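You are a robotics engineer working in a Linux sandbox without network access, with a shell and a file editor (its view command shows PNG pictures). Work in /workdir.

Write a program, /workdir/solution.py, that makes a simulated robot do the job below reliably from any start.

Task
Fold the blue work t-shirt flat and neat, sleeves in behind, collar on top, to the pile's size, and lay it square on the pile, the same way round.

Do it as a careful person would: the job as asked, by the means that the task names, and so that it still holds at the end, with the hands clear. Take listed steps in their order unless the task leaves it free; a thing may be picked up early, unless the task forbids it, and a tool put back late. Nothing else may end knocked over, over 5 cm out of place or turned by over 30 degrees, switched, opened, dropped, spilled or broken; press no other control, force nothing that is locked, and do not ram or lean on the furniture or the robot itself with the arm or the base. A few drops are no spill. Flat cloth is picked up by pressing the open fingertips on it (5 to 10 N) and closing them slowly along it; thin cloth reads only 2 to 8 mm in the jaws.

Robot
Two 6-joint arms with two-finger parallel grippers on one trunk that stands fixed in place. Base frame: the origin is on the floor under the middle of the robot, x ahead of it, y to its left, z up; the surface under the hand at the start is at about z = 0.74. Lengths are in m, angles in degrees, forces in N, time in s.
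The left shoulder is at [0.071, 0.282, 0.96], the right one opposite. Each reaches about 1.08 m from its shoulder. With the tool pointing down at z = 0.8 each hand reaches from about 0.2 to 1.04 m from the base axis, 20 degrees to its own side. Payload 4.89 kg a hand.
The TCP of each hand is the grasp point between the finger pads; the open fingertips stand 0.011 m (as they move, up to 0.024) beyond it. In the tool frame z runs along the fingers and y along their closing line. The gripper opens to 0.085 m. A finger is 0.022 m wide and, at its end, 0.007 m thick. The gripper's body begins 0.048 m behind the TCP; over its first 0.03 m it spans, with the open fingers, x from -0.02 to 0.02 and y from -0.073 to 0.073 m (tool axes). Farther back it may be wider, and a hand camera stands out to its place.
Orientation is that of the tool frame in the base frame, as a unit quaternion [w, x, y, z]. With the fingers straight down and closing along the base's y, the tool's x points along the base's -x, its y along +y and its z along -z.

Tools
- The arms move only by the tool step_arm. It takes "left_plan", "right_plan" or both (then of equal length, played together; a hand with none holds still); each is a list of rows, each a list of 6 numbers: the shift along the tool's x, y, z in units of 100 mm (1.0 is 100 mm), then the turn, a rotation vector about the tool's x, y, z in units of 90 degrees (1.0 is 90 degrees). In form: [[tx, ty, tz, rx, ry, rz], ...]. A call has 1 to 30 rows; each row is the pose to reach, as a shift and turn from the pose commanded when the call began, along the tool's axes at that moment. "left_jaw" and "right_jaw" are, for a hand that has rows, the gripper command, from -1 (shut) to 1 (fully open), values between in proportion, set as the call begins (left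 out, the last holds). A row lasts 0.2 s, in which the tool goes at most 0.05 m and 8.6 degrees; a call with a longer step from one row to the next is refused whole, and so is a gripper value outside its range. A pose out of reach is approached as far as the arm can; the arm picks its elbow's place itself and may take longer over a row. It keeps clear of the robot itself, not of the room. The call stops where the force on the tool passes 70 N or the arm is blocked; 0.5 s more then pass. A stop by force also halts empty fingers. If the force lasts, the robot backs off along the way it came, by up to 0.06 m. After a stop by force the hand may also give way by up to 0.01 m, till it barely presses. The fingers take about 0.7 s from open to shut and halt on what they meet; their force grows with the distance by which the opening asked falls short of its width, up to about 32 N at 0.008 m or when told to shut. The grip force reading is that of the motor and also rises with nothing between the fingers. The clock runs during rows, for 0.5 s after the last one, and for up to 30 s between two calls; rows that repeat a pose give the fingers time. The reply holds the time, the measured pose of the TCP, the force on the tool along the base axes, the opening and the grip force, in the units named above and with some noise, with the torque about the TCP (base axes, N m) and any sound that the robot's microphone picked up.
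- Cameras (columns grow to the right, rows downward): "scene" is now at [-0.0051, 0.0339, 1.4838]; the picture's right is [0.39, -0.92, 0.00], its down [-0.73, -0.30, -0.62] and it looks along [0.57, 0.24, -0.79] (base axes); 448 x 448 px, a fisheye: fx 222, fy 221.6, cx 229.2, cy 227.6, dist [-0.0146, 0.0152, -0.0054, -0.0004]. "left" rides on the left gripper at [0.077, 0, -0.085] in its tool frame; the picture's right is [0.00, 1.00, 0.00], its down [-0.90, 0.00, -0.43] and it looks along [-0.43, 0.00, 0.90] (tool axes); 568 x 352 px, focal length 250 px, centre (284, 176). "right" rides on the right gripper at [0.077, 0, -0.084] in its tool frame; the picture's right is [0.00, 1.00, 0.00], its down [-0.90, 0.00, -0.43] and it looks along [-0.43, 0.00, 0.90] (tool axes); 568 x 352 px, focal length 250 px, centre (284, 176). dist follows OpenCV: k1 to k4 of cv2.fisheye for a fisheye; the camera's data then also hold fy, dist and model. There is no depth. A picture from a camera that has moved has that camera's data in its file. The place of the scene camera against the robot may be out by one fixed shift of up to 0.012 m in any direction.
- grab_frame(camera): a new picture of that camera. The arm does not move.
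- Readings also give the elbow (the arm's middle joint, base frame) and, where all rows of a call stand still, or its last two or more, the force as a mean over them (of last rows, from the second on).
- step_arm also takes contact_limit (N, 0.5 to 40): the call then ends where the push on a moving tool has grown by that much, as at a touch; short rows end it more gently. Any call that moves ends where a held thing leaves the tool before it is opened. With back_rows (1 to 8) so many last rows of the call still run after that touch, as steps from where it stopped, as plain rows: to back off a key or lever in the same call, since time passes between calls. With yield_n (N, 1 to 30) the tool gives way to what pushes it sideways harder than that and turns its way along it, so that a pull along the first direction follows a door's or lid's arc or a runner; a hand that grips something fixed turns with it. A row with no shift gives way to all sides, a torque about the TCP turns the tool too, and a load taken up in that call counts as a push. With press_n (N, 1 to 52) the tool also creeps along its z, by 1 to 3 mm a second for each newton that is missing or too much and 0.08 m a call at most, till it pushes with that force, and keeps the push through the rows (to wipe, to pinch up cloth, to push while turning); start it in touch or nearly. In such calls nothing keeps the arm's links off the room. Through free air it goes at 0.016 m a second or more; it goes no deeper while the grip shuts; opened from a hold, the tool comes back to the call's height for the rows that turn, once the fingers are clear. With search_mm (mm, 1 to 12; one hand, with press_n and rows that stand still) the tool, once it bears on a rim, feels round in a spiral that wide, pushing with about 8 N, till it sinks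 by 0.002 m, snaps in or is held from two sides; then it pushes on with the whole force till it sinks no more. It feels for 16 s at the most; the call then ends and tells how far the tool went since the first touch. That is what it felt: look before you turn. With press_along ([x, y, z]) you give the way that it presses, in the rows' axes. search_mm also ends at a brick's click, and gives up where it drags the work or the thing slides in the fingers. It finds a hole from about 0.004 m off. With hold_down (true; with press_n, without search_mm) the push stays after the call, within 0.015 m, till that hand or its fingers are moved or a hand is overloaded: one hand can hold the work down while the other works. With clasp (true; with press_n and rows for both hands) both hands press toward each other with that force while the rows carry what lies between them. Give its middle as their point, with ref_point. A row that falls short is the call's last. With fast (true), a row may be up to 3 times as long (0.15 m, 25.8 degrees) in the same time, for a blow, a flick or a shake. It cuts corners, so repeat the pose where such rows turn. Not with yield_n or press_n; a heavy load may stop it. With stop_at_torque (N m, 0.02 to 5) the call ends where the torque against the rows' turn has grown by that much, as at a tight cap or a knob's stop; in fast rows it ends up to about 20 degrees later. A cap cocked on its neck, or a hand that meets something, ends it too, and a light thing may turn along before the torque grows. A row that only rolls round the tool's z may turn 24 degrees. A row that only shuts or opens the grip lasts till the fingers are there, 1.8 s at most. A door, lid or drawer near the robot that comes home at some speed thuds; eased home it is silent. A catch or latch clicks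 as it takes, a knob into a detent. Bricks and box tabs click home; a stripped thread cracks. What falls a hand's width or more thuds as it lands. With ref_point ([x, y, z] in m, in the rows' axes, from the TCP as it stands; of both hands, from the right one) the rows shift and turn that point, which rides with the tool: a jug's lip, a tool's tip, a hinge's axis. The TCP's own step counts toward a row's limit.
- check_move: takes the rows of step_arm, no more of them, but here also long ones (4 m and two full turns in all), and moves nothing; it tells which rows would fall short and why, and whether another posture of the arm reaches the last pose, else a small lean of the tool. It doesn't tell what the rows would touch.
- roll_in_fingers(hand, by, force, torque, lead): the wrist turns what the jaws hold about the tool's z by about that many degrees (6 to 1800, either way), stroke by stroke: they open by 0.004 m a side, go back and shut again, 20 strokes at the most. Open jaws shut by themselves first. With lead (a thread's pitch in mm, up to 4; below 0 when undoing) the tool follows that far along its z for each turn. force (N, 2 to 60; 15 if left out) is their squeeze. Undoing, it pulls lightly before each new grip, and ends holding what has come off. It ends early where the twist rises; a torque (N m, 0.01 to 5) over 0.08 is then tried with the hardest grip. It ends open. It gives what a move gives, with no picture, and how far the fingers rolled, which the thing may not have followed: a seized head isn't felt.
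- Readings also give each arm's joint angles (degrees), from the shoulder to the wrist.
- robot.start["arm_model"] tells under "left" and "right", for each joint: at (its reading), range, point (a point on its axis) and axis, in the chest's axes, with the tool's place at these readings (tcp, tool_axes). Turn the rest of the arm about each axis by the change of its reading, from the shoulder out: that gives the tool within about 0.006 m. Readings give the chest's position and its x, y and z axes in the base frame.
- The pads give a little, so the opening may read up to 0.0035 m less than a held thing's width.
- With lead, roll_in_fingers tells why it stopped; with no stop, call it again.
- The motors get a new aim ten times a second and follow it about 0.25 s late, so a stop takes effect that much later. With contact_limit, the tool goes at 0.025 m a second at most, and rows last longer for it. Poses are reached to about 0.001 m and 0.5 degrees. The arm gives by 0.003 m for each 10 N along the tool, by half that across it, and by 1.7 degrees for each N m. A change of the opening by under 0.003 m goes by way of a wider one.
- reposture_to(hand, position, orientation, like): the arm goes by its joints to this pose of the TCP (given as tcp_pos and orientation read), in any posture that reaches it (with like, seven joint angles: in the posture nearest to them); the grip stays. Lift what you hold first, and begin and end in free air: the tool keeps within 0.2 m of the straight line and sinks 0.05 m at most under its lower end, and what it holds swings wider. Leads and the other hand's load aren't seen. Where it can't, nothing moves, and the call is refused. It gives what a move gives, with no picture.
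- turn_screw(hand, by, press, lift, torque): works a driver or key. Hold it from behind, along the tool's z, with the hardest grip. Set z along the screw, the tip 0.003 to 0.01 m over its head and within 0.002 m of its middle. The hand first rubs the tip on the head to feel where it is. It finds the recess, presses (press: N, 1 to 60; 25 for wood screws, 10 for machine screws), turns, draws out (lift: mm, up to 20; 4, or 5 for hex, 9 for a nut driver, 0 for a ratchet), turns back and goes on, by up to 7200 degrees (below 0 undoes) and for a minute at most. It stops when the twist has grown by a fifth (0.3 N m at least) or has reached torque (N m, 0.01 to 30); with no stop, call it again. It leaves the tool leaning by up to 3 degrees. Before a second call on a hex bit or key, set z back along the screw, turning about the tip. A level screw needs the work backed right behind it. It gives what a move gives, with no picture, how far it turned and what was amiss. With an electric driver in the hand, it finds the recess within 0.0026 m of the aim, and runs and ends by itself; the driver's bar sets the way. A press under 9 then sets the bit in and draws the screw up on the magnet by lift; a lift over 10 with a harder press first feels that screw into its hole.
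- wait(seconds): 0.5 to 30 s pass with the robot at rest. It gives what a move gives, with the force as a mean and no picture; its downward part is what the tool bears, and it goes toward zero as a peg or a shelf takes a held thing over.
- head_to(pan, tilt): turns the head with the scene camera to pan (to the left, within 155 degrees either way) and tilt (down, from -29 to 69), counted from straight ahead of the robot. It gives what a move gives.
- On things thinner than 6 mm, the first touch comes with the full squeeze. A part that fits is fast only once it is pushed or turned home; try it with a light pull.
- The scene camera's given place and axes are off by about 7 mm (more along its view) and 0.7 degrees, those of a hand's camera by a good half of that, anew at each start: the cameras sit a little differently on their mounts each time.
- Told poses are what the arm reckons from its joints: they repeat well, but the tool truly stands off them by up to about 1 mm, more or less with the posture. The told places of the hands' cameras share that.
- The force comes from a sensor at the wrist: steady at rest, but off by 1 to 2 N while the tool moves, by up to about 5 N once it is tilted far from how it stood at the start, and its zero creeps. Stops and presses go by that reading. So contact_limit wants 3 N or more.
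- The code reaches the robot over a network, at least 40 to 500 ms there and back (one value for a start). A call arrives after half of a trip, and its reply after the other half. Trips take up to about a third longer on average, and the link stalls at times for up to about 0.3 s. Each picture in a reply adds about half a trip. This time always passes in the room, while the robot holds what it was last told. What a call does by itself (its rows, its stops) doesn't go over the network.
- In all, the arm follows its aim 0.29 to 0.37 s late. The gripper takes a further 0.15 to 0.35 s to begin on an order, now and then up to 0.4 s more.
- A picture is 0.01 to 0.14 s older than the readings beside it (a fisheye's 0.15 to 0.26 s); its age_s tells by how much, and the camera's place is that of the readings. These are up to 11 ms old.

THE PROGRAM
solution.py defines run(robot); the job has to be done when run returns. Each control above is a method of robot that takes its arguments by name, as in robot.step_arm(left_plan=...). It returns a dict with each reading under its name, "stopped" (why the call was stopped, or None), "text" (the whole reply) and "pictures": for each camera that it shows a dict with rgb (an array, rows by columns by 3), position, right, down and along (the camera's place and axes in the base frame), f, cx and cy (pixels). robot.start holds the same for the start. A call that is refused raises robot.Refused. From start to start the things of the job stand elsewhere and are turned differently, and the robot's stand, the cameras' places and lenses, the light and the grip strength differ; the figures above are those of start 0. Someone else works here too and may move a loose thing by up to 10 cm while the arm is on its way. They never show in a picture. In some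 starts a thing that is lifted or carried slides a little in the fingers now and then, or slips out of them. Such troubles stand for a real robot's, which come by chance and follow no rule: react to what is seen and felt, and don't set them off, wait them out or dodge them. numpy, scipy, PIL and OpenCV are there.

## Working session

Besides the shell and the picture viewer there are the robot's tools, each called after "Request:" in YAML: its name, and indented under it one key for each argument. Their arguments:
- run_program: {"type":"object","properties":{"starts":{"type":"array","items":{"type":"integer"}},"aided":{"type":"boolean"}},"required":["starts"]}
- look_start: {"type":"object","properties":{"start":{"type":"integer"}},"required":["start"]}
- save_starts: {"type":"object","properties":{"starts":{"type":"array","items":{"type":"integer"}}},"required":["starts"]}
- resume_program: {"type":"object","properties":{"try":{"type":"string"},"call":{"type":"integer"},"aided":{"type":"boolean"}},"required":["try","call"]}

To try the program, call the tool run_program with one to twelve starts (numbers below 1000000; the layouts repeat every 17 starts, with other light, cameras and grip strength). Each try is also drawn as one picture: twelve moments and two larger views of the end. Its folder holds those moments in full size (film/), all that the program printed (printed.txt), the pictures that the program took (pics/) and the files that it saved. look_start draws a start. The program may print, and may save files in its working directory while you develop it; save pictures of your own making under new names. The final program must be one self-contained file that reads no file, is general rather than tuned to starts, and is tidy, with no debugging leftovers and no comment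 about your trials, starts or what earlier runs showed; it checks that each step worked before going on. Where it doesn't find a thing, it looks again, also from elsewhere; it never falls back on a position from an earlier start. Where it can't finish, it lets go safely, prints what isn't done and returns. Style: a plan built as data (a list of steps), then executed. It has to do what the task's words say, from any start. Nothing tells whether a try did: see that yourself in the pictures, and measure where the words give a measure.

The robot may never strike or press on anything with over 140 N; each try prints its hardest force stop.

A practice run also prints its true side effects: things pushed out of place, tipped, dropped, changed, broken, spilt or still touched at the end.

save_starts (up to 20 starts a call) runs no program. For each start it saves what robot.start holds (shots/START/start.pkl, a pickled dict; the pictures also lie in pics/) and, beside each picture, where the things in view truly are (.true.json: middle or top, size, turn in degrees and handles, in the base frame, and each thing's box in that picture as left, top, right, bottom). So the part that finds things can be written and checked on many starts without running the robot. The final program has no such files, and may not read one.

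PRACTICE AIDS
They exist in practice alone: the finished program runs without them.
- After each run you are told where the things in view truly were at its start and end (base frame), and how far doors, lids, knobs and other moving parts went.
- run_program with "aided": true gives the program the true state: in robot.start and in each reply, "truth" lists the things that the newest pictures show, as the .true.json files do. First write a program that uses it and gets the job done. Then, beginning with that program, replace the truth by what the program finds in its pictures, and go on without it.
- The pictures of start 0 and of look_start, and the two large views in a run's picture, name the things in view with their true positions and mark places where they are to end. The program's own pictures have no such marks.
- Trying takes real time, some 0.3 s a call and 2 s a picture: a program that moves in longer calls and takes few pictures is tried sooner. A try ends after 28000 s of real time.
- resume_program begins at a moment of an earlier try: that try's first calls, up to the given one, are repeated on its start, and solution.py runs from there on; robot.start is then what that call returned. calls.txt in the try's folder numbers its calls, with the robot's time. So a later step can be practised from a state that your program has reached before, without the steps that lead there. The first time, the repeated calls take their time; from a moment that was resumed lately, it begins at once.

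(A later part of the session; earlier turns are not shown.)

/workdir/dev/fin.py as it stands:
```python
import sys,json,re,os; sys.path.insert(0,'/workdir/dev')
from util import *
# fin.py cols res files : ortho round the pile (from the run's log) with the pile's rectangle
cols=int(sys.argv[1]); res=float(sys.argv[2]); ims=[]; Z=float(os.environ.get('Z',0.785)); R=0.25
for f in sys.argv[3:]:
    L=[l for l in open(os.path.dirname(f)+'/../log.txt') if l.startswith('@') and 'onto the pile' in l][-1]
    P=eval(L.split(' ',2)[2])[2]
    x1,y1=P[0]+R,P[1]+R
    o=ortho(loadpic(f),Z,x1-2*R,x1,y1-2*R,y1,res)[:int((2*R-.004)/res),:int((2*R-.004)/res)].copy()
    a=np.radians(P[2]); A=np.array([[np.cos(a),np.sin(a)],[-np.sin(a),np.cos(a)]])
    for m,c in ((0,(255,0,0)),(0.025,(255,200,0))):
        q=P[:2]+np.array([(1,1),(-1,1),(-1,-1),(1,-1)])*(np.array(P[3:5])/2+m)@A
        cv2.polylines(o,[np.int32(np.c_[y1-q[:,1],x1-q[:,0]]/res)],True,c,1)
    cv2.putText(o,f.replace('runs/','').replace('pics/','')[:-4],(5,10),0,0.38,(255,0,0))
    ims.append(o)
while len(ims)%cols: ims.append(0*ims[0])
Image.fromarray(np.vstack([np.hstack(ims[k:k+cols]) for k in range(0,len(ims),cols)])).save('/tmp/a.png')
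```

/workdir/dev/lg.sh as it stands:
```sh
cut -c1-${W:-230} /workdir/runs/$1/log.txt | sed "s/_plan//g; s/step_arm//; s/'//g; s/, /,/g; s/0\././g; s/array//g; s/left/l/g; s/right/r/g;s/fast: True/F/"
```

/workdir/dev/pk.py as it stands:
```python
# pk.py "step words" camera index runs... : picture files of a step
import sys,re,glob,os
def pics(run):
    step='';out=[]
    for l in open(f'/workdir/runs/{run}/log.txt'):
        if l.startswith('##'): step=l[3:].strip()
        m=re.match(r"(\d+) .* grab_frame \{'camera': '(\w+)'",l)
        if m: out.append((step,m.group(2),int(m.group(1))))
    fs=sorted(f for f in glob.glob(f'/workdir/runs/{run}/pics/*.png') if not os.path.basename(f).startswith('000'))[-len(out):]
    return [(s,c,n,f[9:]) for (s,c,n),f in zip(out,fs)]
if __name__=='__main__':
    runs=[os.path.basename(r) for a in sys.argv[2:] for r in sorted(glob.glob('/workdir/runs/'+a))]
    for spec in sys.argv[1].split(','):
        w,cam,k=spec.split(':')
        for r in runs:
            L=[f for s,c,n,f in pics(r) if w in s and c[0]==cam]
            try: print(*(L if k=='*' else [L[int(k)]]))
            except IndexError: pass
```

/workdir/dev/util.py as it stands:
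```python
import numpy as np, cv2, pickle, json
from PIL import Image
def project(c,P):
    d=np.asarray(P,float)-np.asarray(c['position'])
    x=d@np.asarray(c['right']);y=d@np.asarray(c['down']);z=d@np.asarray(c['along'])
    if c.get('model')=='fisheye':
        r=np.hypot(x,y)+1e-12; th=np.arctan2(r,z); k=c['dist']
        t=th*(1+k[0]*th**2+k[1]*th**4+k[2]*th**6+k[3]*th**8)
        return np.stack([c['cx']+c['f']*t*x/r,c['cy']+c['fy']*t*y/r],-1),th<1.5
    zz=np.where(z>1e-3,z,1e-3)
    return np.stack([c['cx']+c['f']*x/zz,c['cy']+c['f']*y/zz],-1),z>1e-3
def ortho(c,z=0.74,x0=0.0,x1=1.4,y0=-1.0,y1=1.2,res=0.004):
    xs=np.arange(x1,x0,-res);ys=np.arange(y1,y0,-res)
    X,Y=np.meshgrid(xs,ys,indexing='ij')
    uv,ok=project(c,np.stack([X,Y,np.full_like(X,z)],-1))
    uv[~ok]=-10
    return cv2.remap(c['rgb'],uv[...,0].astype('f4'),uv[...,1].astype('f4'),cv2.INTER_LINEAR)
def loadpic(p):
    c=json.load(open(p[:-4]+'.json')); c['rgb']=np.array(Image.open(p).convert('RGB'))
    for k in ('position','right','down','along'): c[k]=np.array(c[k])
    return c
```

View /tmp/a.png

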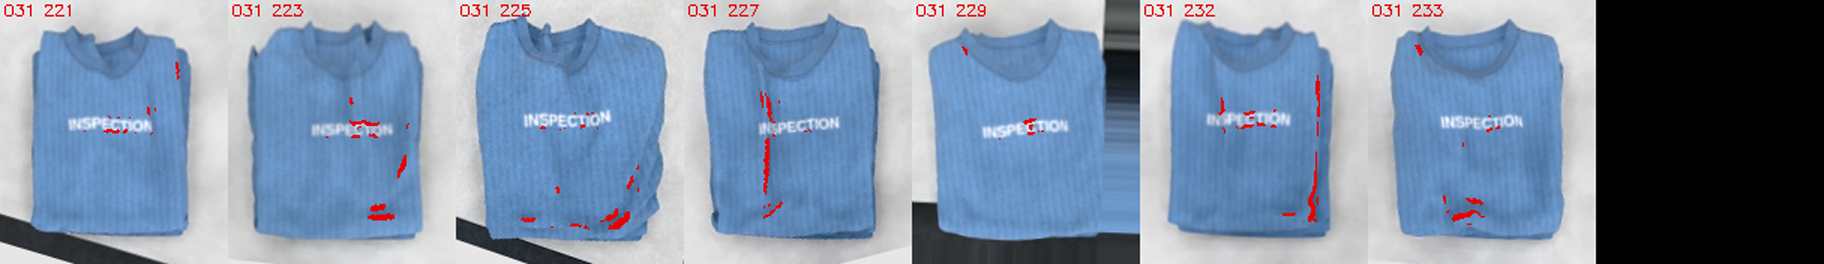

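```bash
cd /workdir; rm -f /tmp/a.png; pk(){ python3 dev/pk.py "$@"; }; Z=0.795 python3 dev/fin.py 4 0.00105 $(pk "check the folded:r:0" "031_*"); ls runs/031_start221; for r in 218 223 225 232; do echo == $r; cat runs/031_start$r/printed.txt; done
```

```text
calls.txt
film
film.png
log.txt
pics
printed.txt
solution.py
== 218
{'roll': (-20, -15)}
Could not spread the shirt by its diagonal: the shirt has moved
Could not spread the shirt by its diagonal: the shirt has moved
Could not spread the shirt by its diagonal: the shirt has moved
Could not bring the pile within reach of both hands: stopped in row 2 (right hand): the held thing left the tool; the commanded pose is now the measured one
Not done: bring the pile within reach of both hands; spread the shirt by its diagonal; spread the shirt by its sleeves; pinch the hem; lay the shirt out face up; pinch the shoulder on the first fold line; turn the shirt sideways; pinch the hem on the first fold line; fold the first side in behind; pinch the second fold line; fold the second side in behind; pinch the cross fold; fold the shirt onto the pile; check the folded shirt
== 223
{}
Could not bring the pile within reach of both hands: stopped in row 2 (right hand): the held thing left the tool; the commanded pose is now the measured one
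The shirt lies folded on the pile.
== 225
{'roll': (-20, -15)}
Could not pinch the second fold line: the fingers hold too little cloth
Could not check the folded shirt: it is too large
Could not spread the shirt by its sleeves: the hem does not come to lie open
Not done: spread the shirt by its sleeves; pinch the hem; lay the shirt out face up; pinch the shoulder on the first fold line; turn the shirt sideways; pinch the hem on the first fold line; fold the first side in behind; pinch the second fold line; fold the second side in behind; pinch the cross fold; fold the shirt onto the pile; check the folded shirt
== 232
{}
Could not check the folded shirt: it is creased
Could not pinch the hem: the hem does not lie open
Not done: pinch the hem; lay the shirt out face up; pinch the shoulder on the first fold line; turn the shirt sideways; pinch the hem on the first fold line; fold the first side in behind; pinch the second fold line; fold the second side in behind; pinch the cross fold; fold the shirt onto the pile; check the folded shirt
```

View /tmp/a.png

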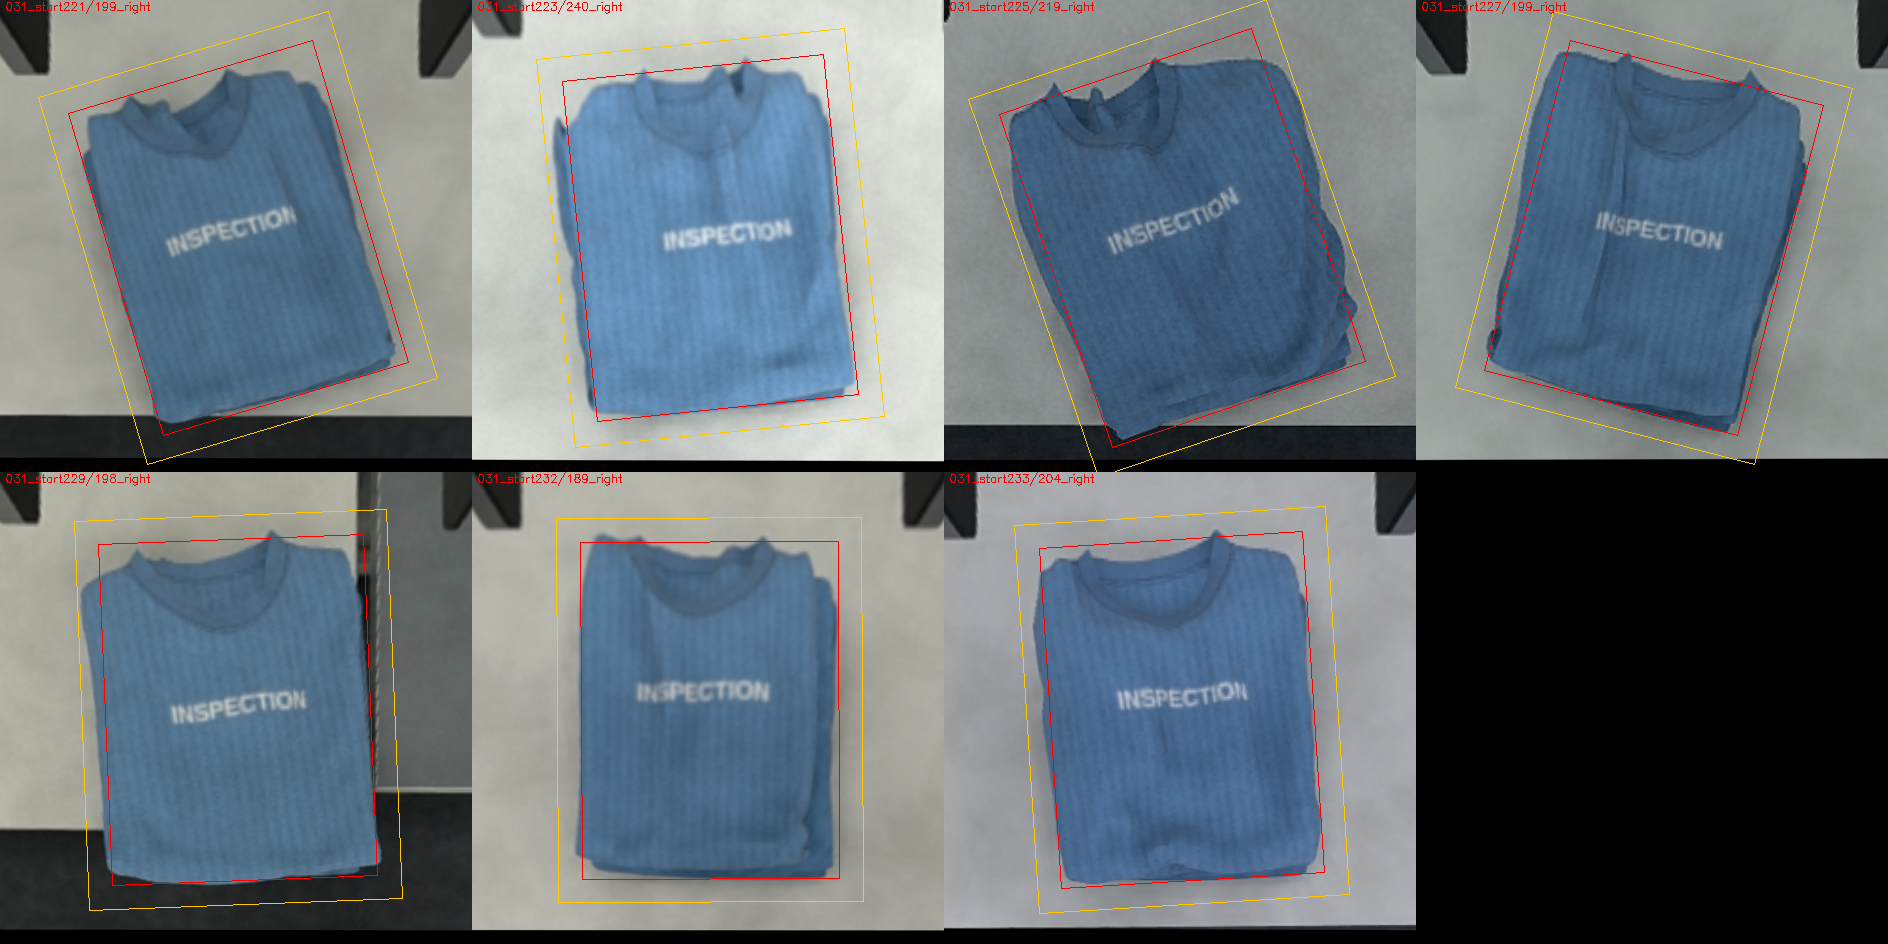

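```bash
cd /workdir; W=210 sh dev/lg.sh 031_start218 | sed -n '1,200p' | grep -v "^@" | cut -c1-190 | sed -n '25,110p'
```

```text
21 [43r 26.9s]  {press_n: 5.9,l: 1,l_jaw: -1.0} l:[.243,-.145,.766] F[-.6,1.0,4.9] w.0037 
22 [50r 27.9s]  {l: 1} l:[.242,-.144,.788] F[-.1,.3,.1] w.0037 
## let the shirt hang out
23 [88r 32.9s]  {r: 20,l: 20} l:[.551,-.053,1.578] F[1.0,1.1,-1.9] w.0037 r:[.45,-.45,1.14] F[.3,.3,.1] w.0851 
24 [90r 32.9s] grab_frame {camera: scene} taken 
25 [112r 36.6s]  {F,l: 9} l:[.551,-.053,1.578] F[.8,.7,-1.8] w.0037 
26 [113r 36.6s] grab_frame {camera: scene} taken 
## bring the pile within reach of both hands
27 [120r 38.1s]  {F,r: 3,r_jaw: 1.0} r:[.423,-.538,1.24] F[.1,.3,-.3] w.0851 
28 [121r 38.1s] grab_frame {camera: r} taken 
PILE [ .503 -.539] -16.551319464918528 .000372807
29 [132r 4.5s]  {F,r: 7} r:[.503,-.538,.821] F[.4,-.4,.0] w.0851 
30 [145r 43.3s]  {contact_limit: 4,r: 16} r:[.503,-.539,.79] F[.2,.3,.6] w.0851 stopped in row 11 (r hand): the force on the tool changed by as much as was asked; the comman
31 [182r 48.9s]  {press_n: 8.0,r: 24} r:[.552,-.408,.786] F[-2.4,-4.0,8.3] w.086 
32 [190r 5.0s]  {r: 2} r:[.552,-.407,.84] F[.0,.1,.6] w.0851 
33 [200r 51.8s]  {F,r: 5,r_jaw: 1.0} r:[.473,-.406,1.239] F[.2,.3,-.3] w.0851 
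34 [201r 51.8s] grab_frame {camera: r} taken 
PILE [ .55  -.434] -8.551319464918528 .000953711
## spread the shirt by its diagonal
35 [230r 56.0s]  {r: 16,l: 16} l:[.551,.38,1.148] F[.1,-.4,-.3] w.0037 r:[.45,-.448,1.14] F[.3,.2,-.1] w.0851 
36 [242r 57.8s]  {F,r: 5,r_jaw: 1.0} r:[.498,-.09,1.07] F[-.1,.0,.2] w.0851 
37 [243r 57.8s] grab_frame {camera: r} taken 
38 [259r 6.2s]  {F,r: 7,r_jaw: -.06} r:[.627,-.096,.865] F[.2,.3,.0] w.04 
39 [261r 6.2s] grab_frame {camera: r} taken 
40 [263r 6.2s] grab_frame {camera: scene} taken 
## spread the shirt by its diagonal
41 [310r 67.2s]  {r: 29,l: 29} l:[.552,.031,1.578] F[.7,1.0,-1.4] w.0037 r:[.45,-.45,1.14] F[.7,.0,.4] w.04 
42 [312r 67.2s] grab_frame {camera: scene} taken 
43 [341r 71.5s]  {F,l: 9} l:[.552,.031,1.578] F[.3,.9,-1.7] w.0032 
44 [342r 71.5s] grab_frame {camera: scene} taken 
45 [373r 75.6s]  {r: 16,l: 16} l:[.551,.381,1.148] F[-.3,-.3,-.5] w.0032 r:[.45,-.45,1.14] F[.4,-.1,-.4] w.04 
46 [385r 77.4s]  {F,r: 5,r_jaw: 1.0} r:[.497,-.091,1.069] F[.5,-.4,-.3] w.0851 
47 [386r 77.4s] grab_frame {camera: r} taken 
48 [401r 79.7s]  {F,r: 7,r_jaw: -.06} r:[.627,-.13,.865] F[.4,-.3,.0] w.0405 
49 [402r 79.7s] grab_frame {camera: r} taken 
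50 [404r 79.7s] grab_frame {camera: scene} taken 
## spread the shirt by its diagonal
51 [448r 86.7s]  {r: 29,l: 29} l:[.551,.031,1.578] F[.5,1.4,-.9] w.0032 r:[.45,-.45,1.14] F[.2,.6,-.3] w.0405 
52 [450r 86.7s] grab_frame {camera: scene} taken 
53 [480r 91.1s]  {F,l: 9} l:[.551,.031,1.578] F[.5,1.3,-1.6] w.0032 
54 [482r 91.1s] grab_frame {camera: scene} taken 
55 [511r 95.2s]  {r: 16,l: 16} l:[.552,.381,1.148] F[-.5,-.2,-.5] w.0032 r:[.45,-.45,1.14] F[.1,-.1,.3] w.0405 
56 [525r 97.2s]  {F,r: 5,r_jaw: 1.0} r:[.497,-.09,1.07] F[.6,.0,.1] w.0851 
57 [527r 97.2s] grab_frame {camera: r} taken 
58 [541r 99.5s]  {F,r: 7,r_jaw: -.06} r:[.598,-.14,.864] F[.2,.1,.5] w.0405 
59 [542r 99.5s] grab_frame {camera: r} taken 
60 [545r 99.5s] grab_frame {camera: scene} taken 
## put the shirt down and clear the hands
61 [569r 103.7s]  {r: 16,r_jaw: 1.0} r:[.45,-.45,1.14] F[.6,.4,-.2] w.0849 
62 [619r 11.2s]  {l: 28} l:[.551,-.149,.788] F[-.6,.3,.1] w.0032 
63 [632r 111.7s]  {l: 1,l_jaw: .18} l:[.551,-.15,.788] F[-1.1,.2,.3] w.0504 
64 [637r 113.1s]  {l: 3} l:[.55,-.149,.879] F[-.5,-.2,-.4] w.0504 
65 [640r 117.3s]  {r: 16,r_jaw: 1.0,l: 16,l_jaw: 1.0} l:[.452,.452,1.138] F[-1.3,.1,-.1] w.0851 r:[.45,-.45,1.14] F[.1,.0,.5] w.0849 
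## pinch a corner of the shirt again
66 [641r 119.1s]  {F,r: 5,l: 5,l_jaw: 1.0} l:[.448,.031,1.288] F[-.5,.2,.2] w.0851 r:[.449,-.45,1.14] F[.6,.7,-.1] w.0849 
67 [642r 119.1s] grab_frame {camera: l} taken 
68 [644r 122.0s]  {l: 10} l:[.452,.451,1.138] F[-.9,.5,.2] w.0851 
69 [645r 122.0s] grab_frame {camera: scene} taken 
70 [646r 124.4s]  {F,r: 6,l: 6,l_jaw: 1.0} l:[.526,-.109,1.088] F[-.4,.1,.3] w.0851 r:[.45,-.451,1.14] F[.0,.1,.1] w.0849 
71 [647r 124.4s] grab_frame {camera: l} taken 
72 [648r 126.7s]  {F,l: 7,l_jaw: -.18} l:[.555,-.151,.864] F[-.6,.2,.2] w.0352 
73 [649r 126.7s] grab_frame {camera: l} taken 
74 [655r 128.4s]  {l: 4} l:[.555,-.151,.779] F[-.2,.4,.3] w.0352 
75 [665r 129.6s]  {l: 2} l:[.554,-.152,.766] F[.2,-.4,.3] w.0352 
76 [673r 13.5s]  {l: 1} l:[.554,-.152,.765] F[-.5,.2,2.1] w.0352 
77 [681r 131.5s]  {l: 1} l:[.555,-.152,.765] F[-.3,.0,4.4] w.0357 
78 [754r 137.2s]  {press_n: 5.8,l: 1,l_jaw: -1.0} l:[.554,-.151,.765] F[-.6,.3,5.1] w.0039 
79 [763r 138.2s]  {l: 1} l:[.554,-.151,.788] F[-.4,.2,.0] w.0039 
## let the shirt hang out
80 [804r 142.9s]  {r: 18,l: 18} l:[.551,.03,1.579] F[1.2,.6,-1.7] w.0039 r:[.45,-.45,1.14] F[-.3,-.1,-.7] w.0849 
81 [806r 142.9s] grab_frame {camera: scene} taken 
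82 [838r 147.2s]  {F,l: 9} l:[.551,.03,1.579] F[.8,1.4,-1.7] w.0039 
83 [839r 147.2s] grab_frame {camera: scene} taken 
## bring the pile within reach of both hands
84 [846r 148.5s]  {F,r: 2,r_jaw: 1.0} r:[.469,-.434,1.24] F[-.7,.3,-.7] w.0849 
85 [847r 148.5s] grab_frame {camera: r} taken 
PILE [ .55  -.434] -8.551319464918528 .0009532309
86 [859r 15.9s]  {F,r: 7} r:[.549,-.434,.821] F[-.1,.3,-.4] w.0849 
87 [875r 153.7s]  {contact_limit: 4,r: 16} r:[.55,-.435,.79] F[.3,.0,.1] w.0849 stopped in row 11 (r hand): the force on the tool changed by as much as was asked; the comman
88 [909r 159.3s]  {press_n: 8.0,r: 24} r:[.554,-.407,.786] F[-2.4,-5.5,8.5] w.0865 
89 [915r 16.3s]  {r: 2} r:[.555,-.406,.799] F[.2,.1,-.7] w.0849 stopped in row 2 (r hand): the held thing l the tool; the commanded pose is now the measured one 
90 [917r 16.3s] grab_frame {camera: scene} taken 
## put the shirt down and clear the hands
91 [931r 162.8s]  {r: 8,r_jaw: 1.0} r:[.448,-.448,1.14] F[.4,.5,-.4] w.0849 
92 [983r 169.7s]  {l: 30} l:[.551,-.051,.888] F[.1,-.1,-.5] w.0037 
93 [999r 171.1s]  {l: 3} l:[.551,-.15,.789] F[-.1,.7,-.1] w.0039 
```

```bash
cd /workdir; rm -f /tmp/a.png; pk(){ python3 dev/pk.py "$@"; }; python3 dev/mont.py 4 0.8 $(pk "by its diagonal:r:*,by its diagonal:s:0" "031_start218"); cat dev/mont.py
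```

```text
(1816, 639)
import sys,glob
from PIL import Image, ImageDraw
# usage: mont.py cols scale files...
cols=int(sys.argv[1]); sc=float(sys.argv[2]); fs=sys.argv[3:]
ims=[Image.open(f).convert('RGB') for f in fs]
ims=[i.resize((int(i.width*sc),int(i.height*sc)),Image.LANCZOS) for i in ims]
for i,f in zip(ims,fs): ImageDraw.Draw(i).text((2,2),'/'.join(f.split('/')[-3:]).replace('pics/','').replace('runs/','')[:-4],fill=(255,255,0))
rows=[ims[k:k+cols] for k in range(0,len(ims),cols)]
W=Image.new('RGB',(max(sum(i.width for i in r) for r in rows),sum(max(i.height for i in r) for r in rows)))
y=0
for r in rows:
    x=0
    for i in r: W.paste(i,(x,y)); x+=i.width
    y+=max(i.height for i in r)
W.save('/tmp/a.png'); print(W.size)
```

View /tmp/a.png

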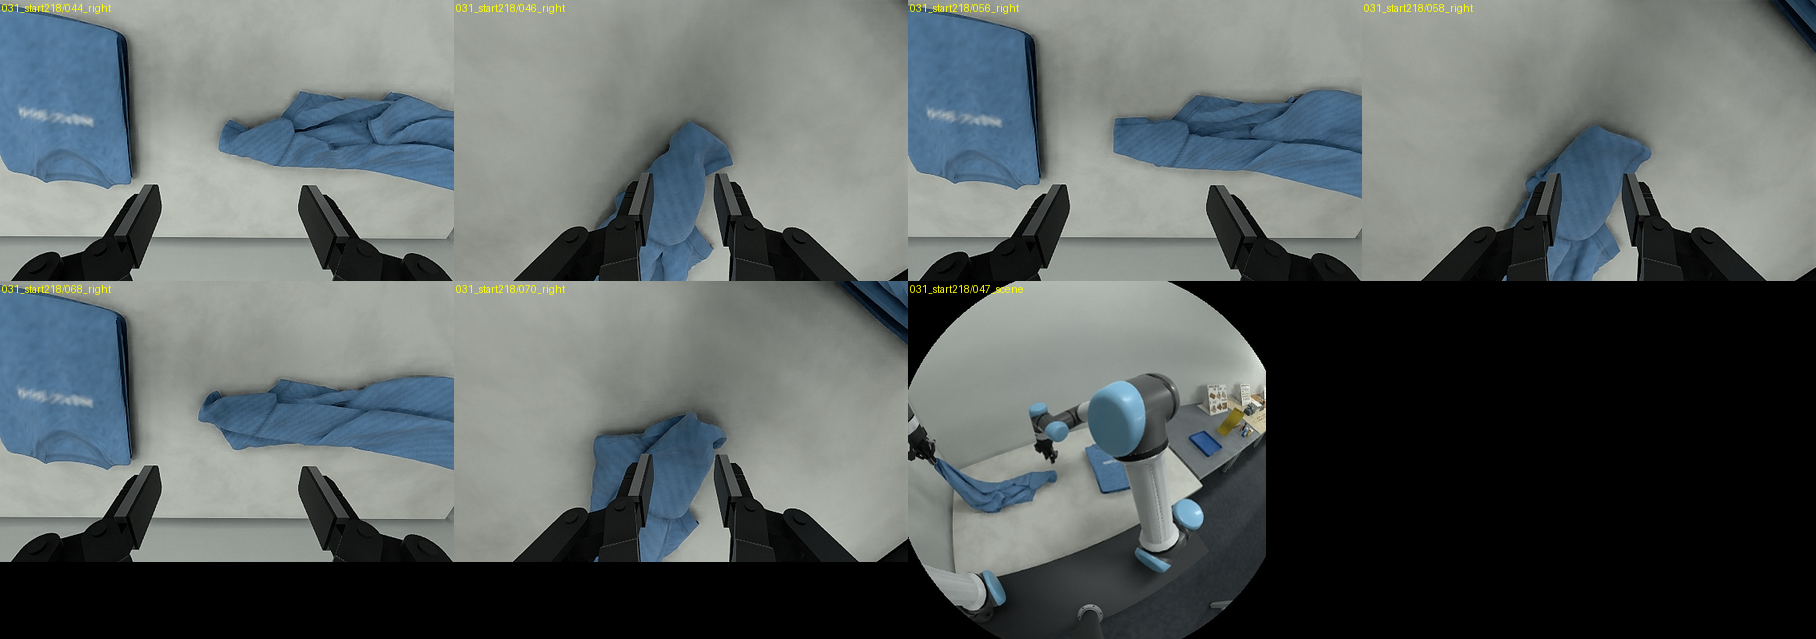

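```bash
cd /workdir; for r in 221 223 225 227 229 232 233; do echo == $r L$((r%17)); grep -E "^@" runs/031_start$r/log.txt | head -1 | sed 's/.*\], \[\(.*\)\], \[.*/\1/'; grep -E "^PILE|^## (bring|push|pinch the cross|pinch a corner of the shirt again)" runs/031_start$r/log.txt | sed -E 's/(\.[0-9]{3})[0-9]*/\1/g; s/## (.{12}).*/\1/' | tr '\n' ' '; echo; done; python3 - <<'E'
import json,glob
for k in range(17):
    f=glob.glob(f'/workdir/shots/{k}/pics/*scene*.true.json')[0]
    T=json.load(open(f))
    T=T if isinstance(T,list) else T.get('things',T)
    print(k,[(t['name'][:14],t.get('middle') or t.get('top'),t.get('turn') or t.get('yaw')) for t in T if 'pile' in t['name'] or 'fold' in t['name']])
E
cat shots/0/pics/*scene*.true.json | head -c 2500
```

```text
== 221 L0
0.8319, -0.3941, 16.5457, 0.3525, 0.2675
bring the pi PILE [ 0.832 -0.394] 16.545 6.696e-05 PILE [ 0.724 -0.327] 16.545 0.000 pinch the cr PILE [ 0.724 -0.327] 16.545 0.000 push the pil PILE [ 0.755 -0.426] 18.045 0.002 PILE [ 0.84  -0.393] 19.545 0.002 
== 223 L2
0.4842, -0.5426, 5.8692, 0.3595, 0.2754
bring the pi PILE [ 0.484 -0.543] 5.869 0.000 pinch a corn bring the pi PILE [ 0.545 -0.452] 5.369 0.000 PILE [ 0.552 -0.448] 5.869 0.000 pinch the cr PILE [ 0.552 -0.448] 5.869 0.000 push the pil 
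== 225 L4
0.8604, -0.3062, 18.8931, 0.3694, 0.2798
bring the pi PILE [ 0.86  -0.306] 18.893 0.000 PILE [ 0.725 -0.321] 18.893 0.000 pinch the cr PILE [ 0.725 -0.321] 18.893 0.000 pinch a corn PILE [ 0.728 -0.308] 22.393 0.005 bring the pi PILE [ 0.725 -0.321] 18.893 0.001 PILE [ 0.721 -0.323] 18.893 0.001 push the pil PILE [ 0.8   -0.288] 21.393 0.001 PILE [ 0.836 -0.264] 21.893 0.000 PILE [ 0.857 -0.314] 19.893 0.001 
== 227 L6
0.5077, -0.3847, -14.5352, 0.358, 0.2744
bring the pi PILE [ 0.508 -0.385] -14.535 0.000 PILE [ 0.533 -0.38 ] -14.535 0.000 pinch the cr PILE [ 0.533 -0.38 ] -14.535 0.000 push the pil PILE [ 0.503 -0.369] -15.035 0.002 
== 229 L8
0.8455, -0.0391, -7.7112, 0.3585, 0.2783
bring the pi PILE [ 0.845 -0.039] -7.711 0.000 PILE [ 0.702 -0.303] 2.288 0.001 pinch the cr PILE [ 0.702 -0.303] 2.288 0.001 push the pil PILE [ 0.696 -0.034] -7.211 0.001 PILE [ 0.825 -0.048] -10.711 0.001 
== 232 L11
0.6044, -0.2959, 0.2173, 0.3538, 0.2701
bring the pi pinch the cr PILE [ 0.604 -0.296] 0.217 0.000 pinch a corn PILE [ 0.606 -0.296] 0.217 0.004 bring the pi push the pil 
== 233 L12
0.7035, -0.3812, 3.5998, 0.3582, 0.2767
bring the pi PILE [ 0.704 -0.381] 3.599 0.002 PILE [ 0.666 -0.358] 3.599 0.003 pinch the cr PILE [ 0.666 -0.358] 3.599 0.002 push the pil PILE [ 0.706 -0.348] 6.599 0.000 PILE [ 0.711 -0.385] 4.599 0.001 
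0 [('folded work t-', None, -73.0), ('folded work t-', None, -76.0)]
1 [('folded work t-', None, -91.0), ('folded work t-', None, -94.0)]
2 [('folded work t-', None, -84.0), ('folded work t-', None, -87.0)]
3 [('folded work t-', None, -100.0), ('folded work t-', None, -103.0)]
4 [('folded work t-', None, -71.0), ('folded work t-', None, -74.0)]
5 [('folded work t-', None, -77.0), ('folded work t-', None, -80.0)]
6 [('folded work t-', None, -104.0), ('folded work t-', None, -107.0)]
7 [('folded work t-', None, -81.0), ('folded work t-', None, -84.0)]
8 [('folded work t-', None, -97.0), ('folded work t-', None, -99.0)]
9 [('folded work t-', None, -74.0), ('folded work t-', None, -77.0)]
10 [('folded work t-', None, -92.0), ('folded work t-', None, -95.0)]
11 [('folded work t-', None, -89.0), ('folded work t-', None, -92.0)]
12 [('folded work t-', None, -87.0), ('folded work t-', None, -89.0)]
13 [('folded work t-', None, -80.0), ('folded work t-', None, -82.0)]
14 [('folded work t-', None, -106.0), ('folded work t-', None, -108.0)]
15 [('folded work t-', None, -70.0), ('folded work t-', None, -73.0)]
16 [('folded work t-', None, -85.0), ('folded work t-', None, -88.0)]
{"time_s": 0.0, "things": [{"name": "blue work t-shirt", "centre": [0.715, 0.051, 0.781], "corners": [[0.855, 0.036, 0.742], [0.732, 0.17, 0.747], [0.581, 0.106, 0.752], [0.69, -0.06, 0.769]], "top_z": 0.881, "own_corners": [[0.584, 0.108, 0.742], [0.717, 0.069, 0.741], [0.622, -0.017, 0.743], [0.654, 0.136, 0.741]], "lies_open": 0.13, "neck": [0.853, 0.029, 0.749], "box": [259, 185, 314, 233]}, {"name": "folded work t-shirt", "centre": [0.838, -0.392, 0.769], "size": [0.286, 0.372, 0.02], "yaw": -73.0, "tilt": 0, "foot_top_z": [0.76, 0.779], "box": [345, 195, 406, 256]}, {"name": "folded work t-shirt", "centre":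 [0.842, -0.399, 0.749], "size": [0.286, 0.372, 0.02], "yaw": -76.0, "tilt": 0, "foot_top_z": [0.736, 0.762], "box": [346, 204, 404, 260]}]}
```

View /workdir/runs/031_start229/film.png

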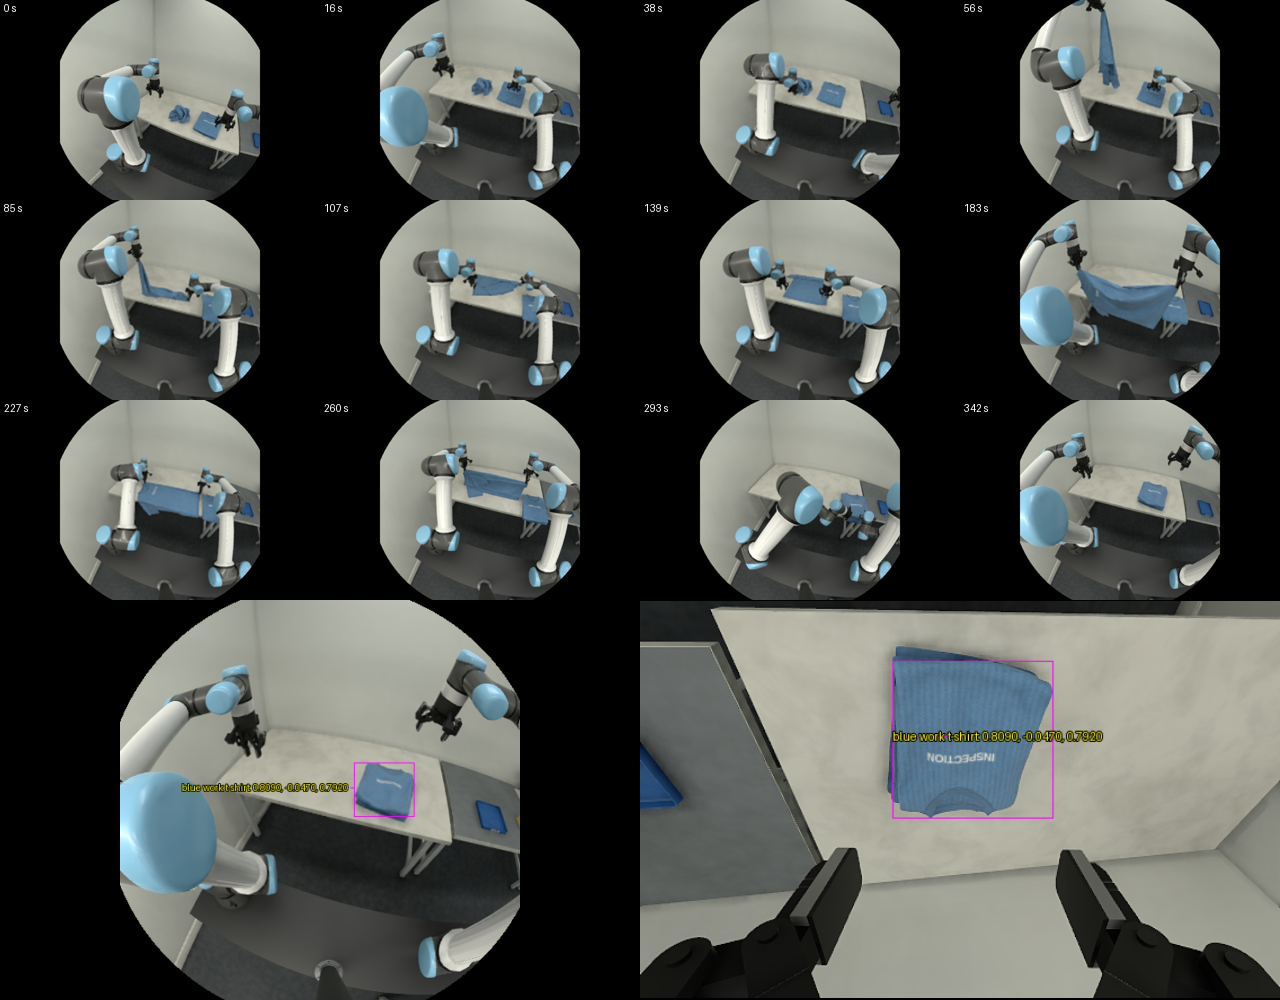

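```bash
cd /workdir; rm -f /tmp/a.png; pk(){ python3 dev/pk.py "$@"; }; cat dev/crop.py; B=150,0,450,300 python3 dev/crop.py 5 370 $(pk "bring the pile:r:*,pinch the cross:r:0,check the folded:r:0,push the pile:r:*" "031_start229") $(pk "push the pile:r:*" "031_start221" ) $(pk "push the pile:r:-1" "031_start233" 031_start227 ); W=250 sh dev/lg.sh 031_start229 | tail -22
```

```text
import sys,json,re,os; sys.path.insert(0,'/workdir/dev')
from util import *
# crop.py cols height files: scene pictures cropped round the table, hand pictures whole
cols=int(sys.argv[1]); H=int(sys.argv[2]); ims=[]; W=int(H*1.3)
b=[int(v) for v in os.environ.get('B','90,40,390,290').split(',')]
for f in sys.argv[3:]:
    o=np.array(Image.open(f).convert('RGB'))
    o=o[b[1]:b[3],b[0]:b[2]] if 'scene' in f else o[:,55:-55]
    o=cv2.resize(o,(W,H),interpolation=cv2.INTER_CUBIC)
    cv2.putText(o,f.replace('runs/','').replace('pics/','')[:-4],(2,10),0,0.38,(255,0,0)); ims.append(o)
while len(ims)%cols: ims.append(0*ims[0])
Image.fromarray(np.vstack([np.hstack(ims[k:k+cols]) for k in range(0,len(ims),cols)])).save('/tmp/a.png')
FINAL .88 .89 .22 .11
172 [2103r 298.8s] grab_frame {camera: scene} taken 
## push the pile back to its place
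@ 172 (push the pile back to its place,[.57,1.33,-.4363,.9662],[.7016,-.3027,2.2888,.3585,.2783],[])
173 [2104r 301.2s]  {F,r: 2,r_jaw: 1.0,l: 2} l:[.45,.451,1.143] F[.0,-.4,-.1] w.0403 r:[.622,-.303,1.241] F[.5,.3,.5] w.085 
174 [2105r 301.2s] grab_frame {camera: r} taken 
175 [2108r 305.7s]  {r: 17} r:[.709,-.495,.77] F[.4,.1,.3] w.085 
176 [2217r 319.2s]  {contact_limit: 20,r: 14} r:[.671,-.196,.757] F[.7,-2.6,.4] w.085 
177 [2220r 32.2s]  {r: 1} r:[.665,-.236,.765] F[.1,.1,.1] w.085 
178 [2221r 321.6s]  {r: 3} r:[.666,-.236,.89] F[.4,.0,.2] w.085 
179 [2223r 323.9s]  {F,r: 7,r_jaw: 1.0,l: 7} l:[.45,.451,1.143] F[-.3,-.2,-.1] w.0403 r:[.578,-.068,1.24] F[.3,.1,.0] w.085 
180 [2224r 323.9s] grab_frame {camera: r} taken 
PILE [ .696 -.034] -7.211178806067105 .0016347739
181 [2225r 325.4s]  {F,r: 2,r_jaw: 1.0,l: 2} l:[.451,.45,1.14] F[-.1,.0,.0] w.0403 r:[.575,-.064,1.24] F[.4,-.4,-.1] w.085 
182 [2226r 325.4s] grab_frame {camera: r} taken 
183 [2228r 329.1s]  {r: 13} r:[.466,-.004,.771] F[.4,-.1,1.0] w.085 
184 [2291r 337.4s]  {contact_limit: 20,r: 14} r:[.629,-.025,.757] F[.6,.1,.4] w.0853 stopped in row 13 (r hand): the force on the tool changed by as much as was asked; the commanded pose now lies on the rows line
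185 [2295r 338.4s]  {r: 1} r:[.589,-.019,.764] F[.6,-.1,.3] w.085 
186 [2296r 339.8s]  {r: 3} r:[.589,-.02,.889] F[.6,-.3,.2] w.085 
187 [2297r 341.7s]  {F,r: 5,r_jaw: 1.0,l: 5} l:[.451,.45,1.14] F[.0,-.2,-.4] w.0403 r:[.608,-.125,1.238] F[.7,-.3,1.0] w.085 
188 [2298r 341.7s] grab_frame {camera: r} taken 
PILE [ .825 -.048] -1.711178806067105 .0016096936
```

View /tmp/a.png

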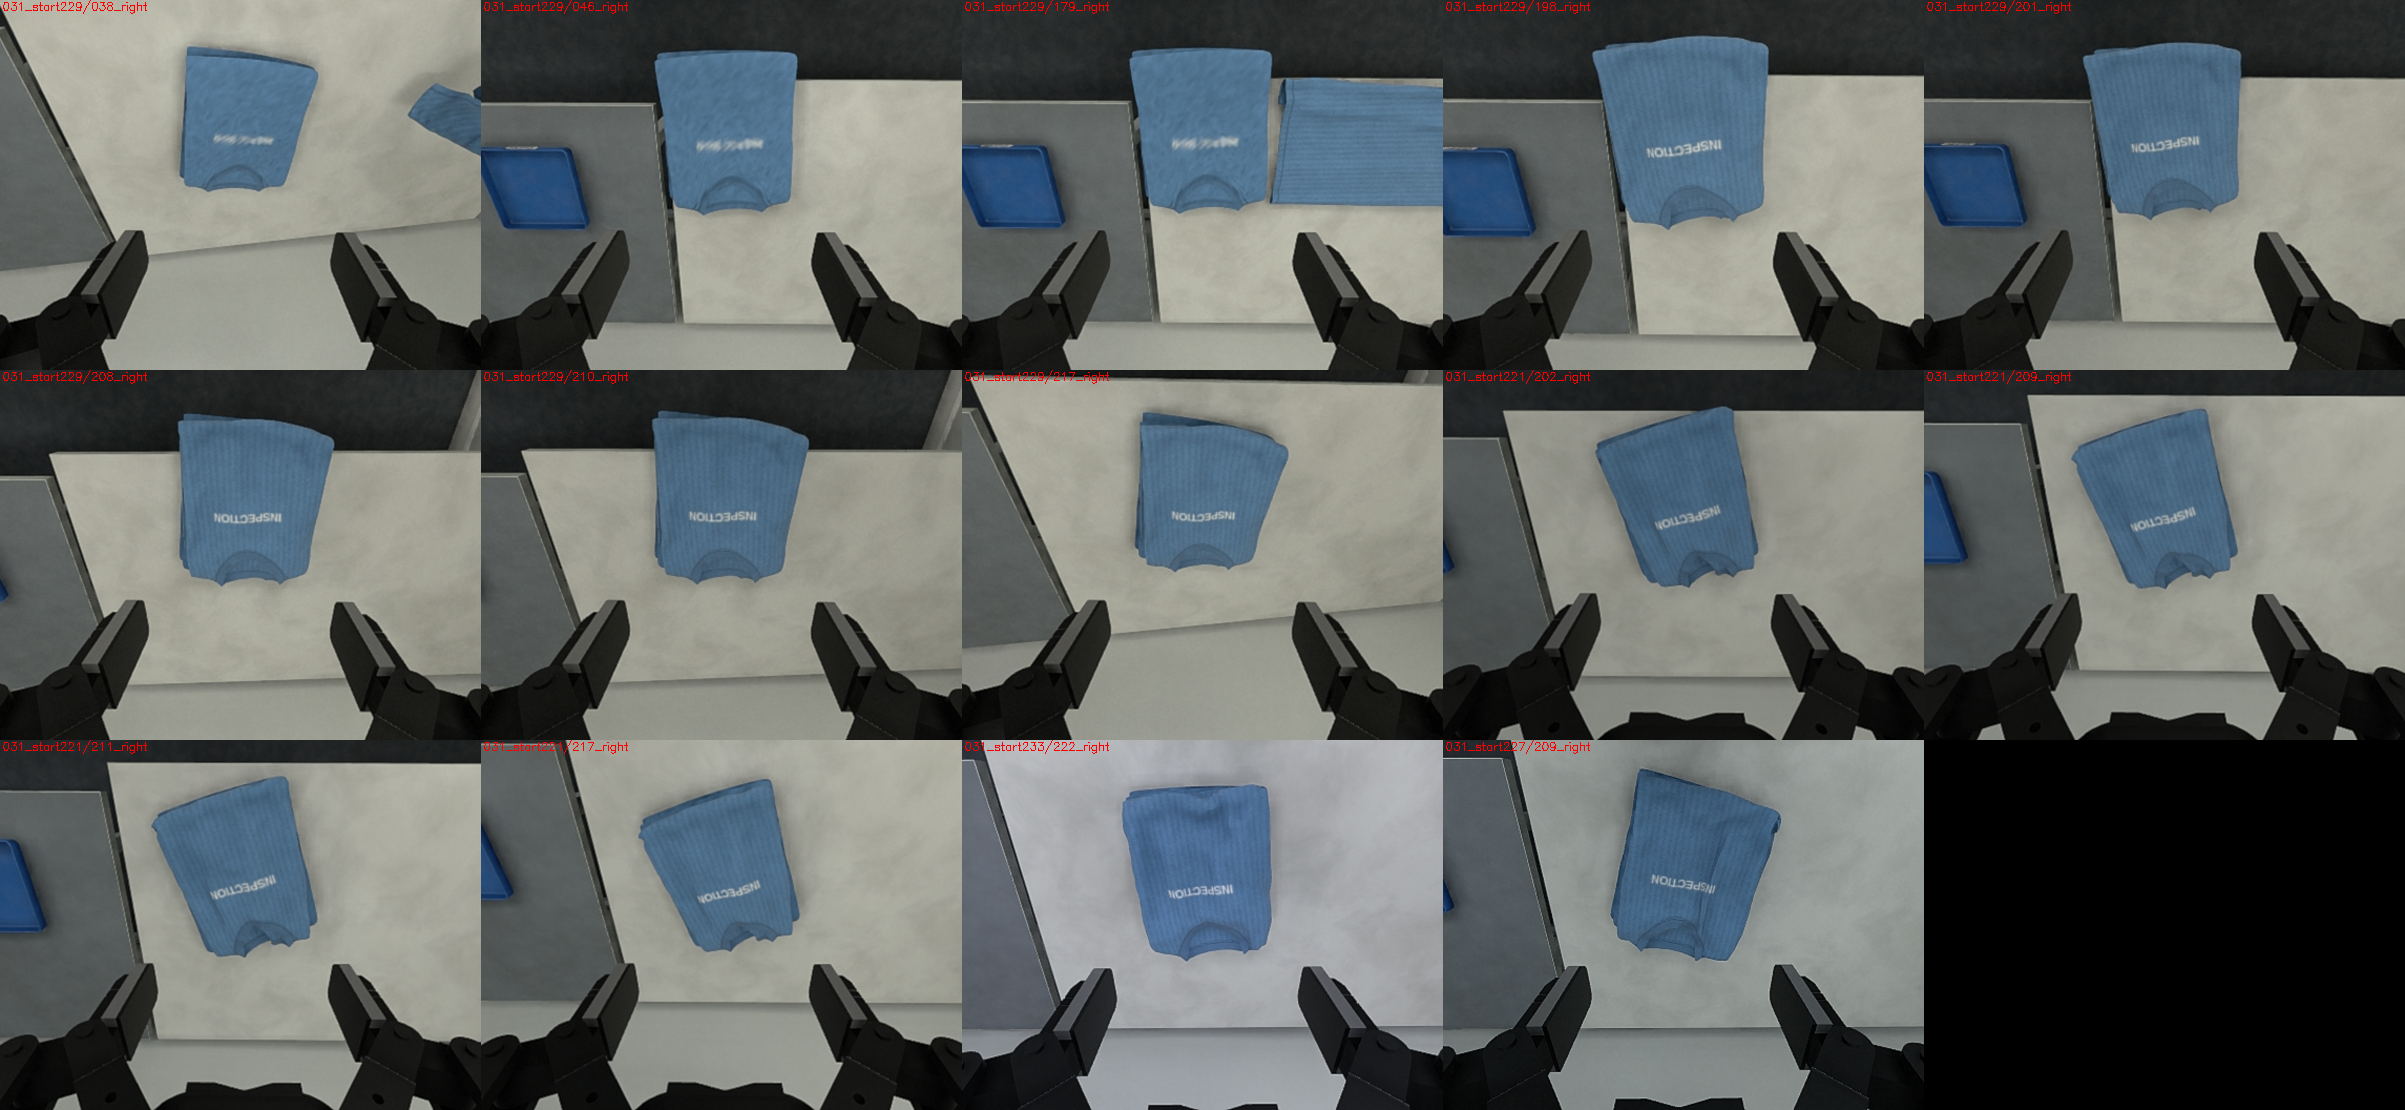

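```bash
cd /workdir; rm -f /tmp/a.png; cat > dev/after.py <<'E'
# after.py "step words" cams run : pictures from the first such step on
import sys; sys.path.insert(0,'/workdir/dev')
from pk import pics
for r in sys.argv[3:]:
    L=pics(r); k=[i for i,p in enumerate(L) if sys.argv[1] in p[0]]
    if k: print(*[f for s,c,n,f in L[k[0]:] if c[0] in sys.argv[2]])
E
B=60,10,400,290 python3 dev/crop.py 7 230 $(python3 dev/after.py "again" slr 031_start225 | cut -d' ' -f1-35); W=200 sh dev/lg.sh 031_start225 | sed -n '/again/,$p' | grep -E "press_n|^##|r: 1,l: 1" | cut -c1-170
```

```text
## pinch a corner of the shirt again
202 [2284r 378.7s]  {press_n: 5.9,r: 1,r_jaw: -1.0} r:[.88,-.337,.806] F[-.1,-.4,6.1] w.0025 
217 [2463r 412.2s]  {press_n: 5.7,l: 1,l_jaw: -1.0} l:[.63,.06,.767] F[1.3,1.3,6.0] w.0039 
## let the shirt hang out
## bring the pile within reach of both hands
230 [2628r 443.7s]  {press_n: 8.0,r: 24} r:[.718,-.324,.786] F[4.3,1.1,7.9] w.0857 
## spread the shirt by its diagonal
242 [2771r 468.7s]  {press_n: 6.0,r: 1,r_jaw: -1.0} r:[.691,.04,.767] F[1.2,.8,5.9] w.0031 
245 [2813r 475.3s]  {r: 1,l: 1} l:[.562,.532,1.34] F[.5,.2,-1.0] w.0025 r:[.557,.003,1.338] F[-.3,.9,-1.2] w.0031 
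246 [2823r 477.4s]  {r: 1,l: 1} l:[.562,.556,1.34] F[.3,-.3,-1.0] w.0025 r:[.558,-.022,1.337] F[-.8,.9,-.4] w.0031 
247 [2830r 478.6s]  {r: 1,l: 1} l:[.562,.582,1.34] F[.1,-.1,-.7] w.0025 r:[.557,-.047,1.338] F[-.7,.7,-.6] w.0031 
248 [2837r 479.8s]  {r: 1,l: 1} l:[.563,.607,1.34] F[.4,.0,-.8] w.0025 r:[.558,-.072,1.337] F[-.5,1.2,-1.0] w.0031 
249 [2843r 481.0s]  {r: 1,l: 1} l:[.562,.631,1.34] F[.3,-.9,-.8] w.0025 r:[.557,-.097,1.337] F[-.1,1.9,-.5] w.0031 
250 [2849r 482.1s]  {r: 1,l: 1} l:[.563,.643,1.34] F[.8,-1.7,-.9] w.0025 r:[.557,-.108,1.338] F[-.1,1.8,-.3] w.0031 
## spread the shirt by its sleeves
263 [2987r 504.8s]  {press_n: 5.3,l: 1,l_jaw: -1.0} l:[.74,.379,.766] F[.0,-1.6,4.7] w.0036 
266 [3037r 511.8s]  {r: 1,l: 1} l:[.56,.569,1.34] F[-.5,-.6,-.4] w.0031 r:[.56,-.031,1.34] F[-.3,1.2,-.8] w.0031 
267 [3044r 513.0s]  {r: 1,l: 1} l:[.56,.586,1.34] F[.0,-3.7,-1.0] w.0031 r:[.56,-.048,1.34] F[-.1,4.1,-.9] w.0031 
279 [3186r 537.5s]  {press_n: 5.3,l: 1,l_jaw: -1.0} l:[.654,.08,.766] F[.1,-2.0,5.9] w.0048 
282 [3222r 544.5s]  {r: 1,l: 1} l:[.561,.491,1.34] F[.1,-.4,-.9] w.0045 r:[.56,.047,1.34] F[-.3,.7,-.1] w.0031 
283 [3228r 545.7s]  {r: 1,l: 1} l:[.562,.509,1.34] F[.2,-.6,-.8] w.0045 r:[.56,.028,1.34] F[-.9,.6,.1] w.0031 
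284 [3234r 546.9s]  {r: 1,l: 1} l:[.561,.527,1.34] F[.3,-1.4,-.8] w.0045 r:[.559,.01,1.34] F[-.7,1.7,-.3] w.0031 
285 [3240r 548.1s]  {r: 1,l: 1} l:[.561,.539,1.34] F[.7,-2.8,-1.1] w.0045 r:[.56,-.002,1.341] F[-.6,2.9,.0] w.0031 
286 [3244r 549.3s]  {r: 1,l: 1} l:[.561,.544,1.34] F[.8,-3.8,-1.1] w.0045 r:[.56,-.007,1.34] F[-.5,3.5,.0] w.0031 
## put the shirt down and clear the hands
## push the pile back to its place
```

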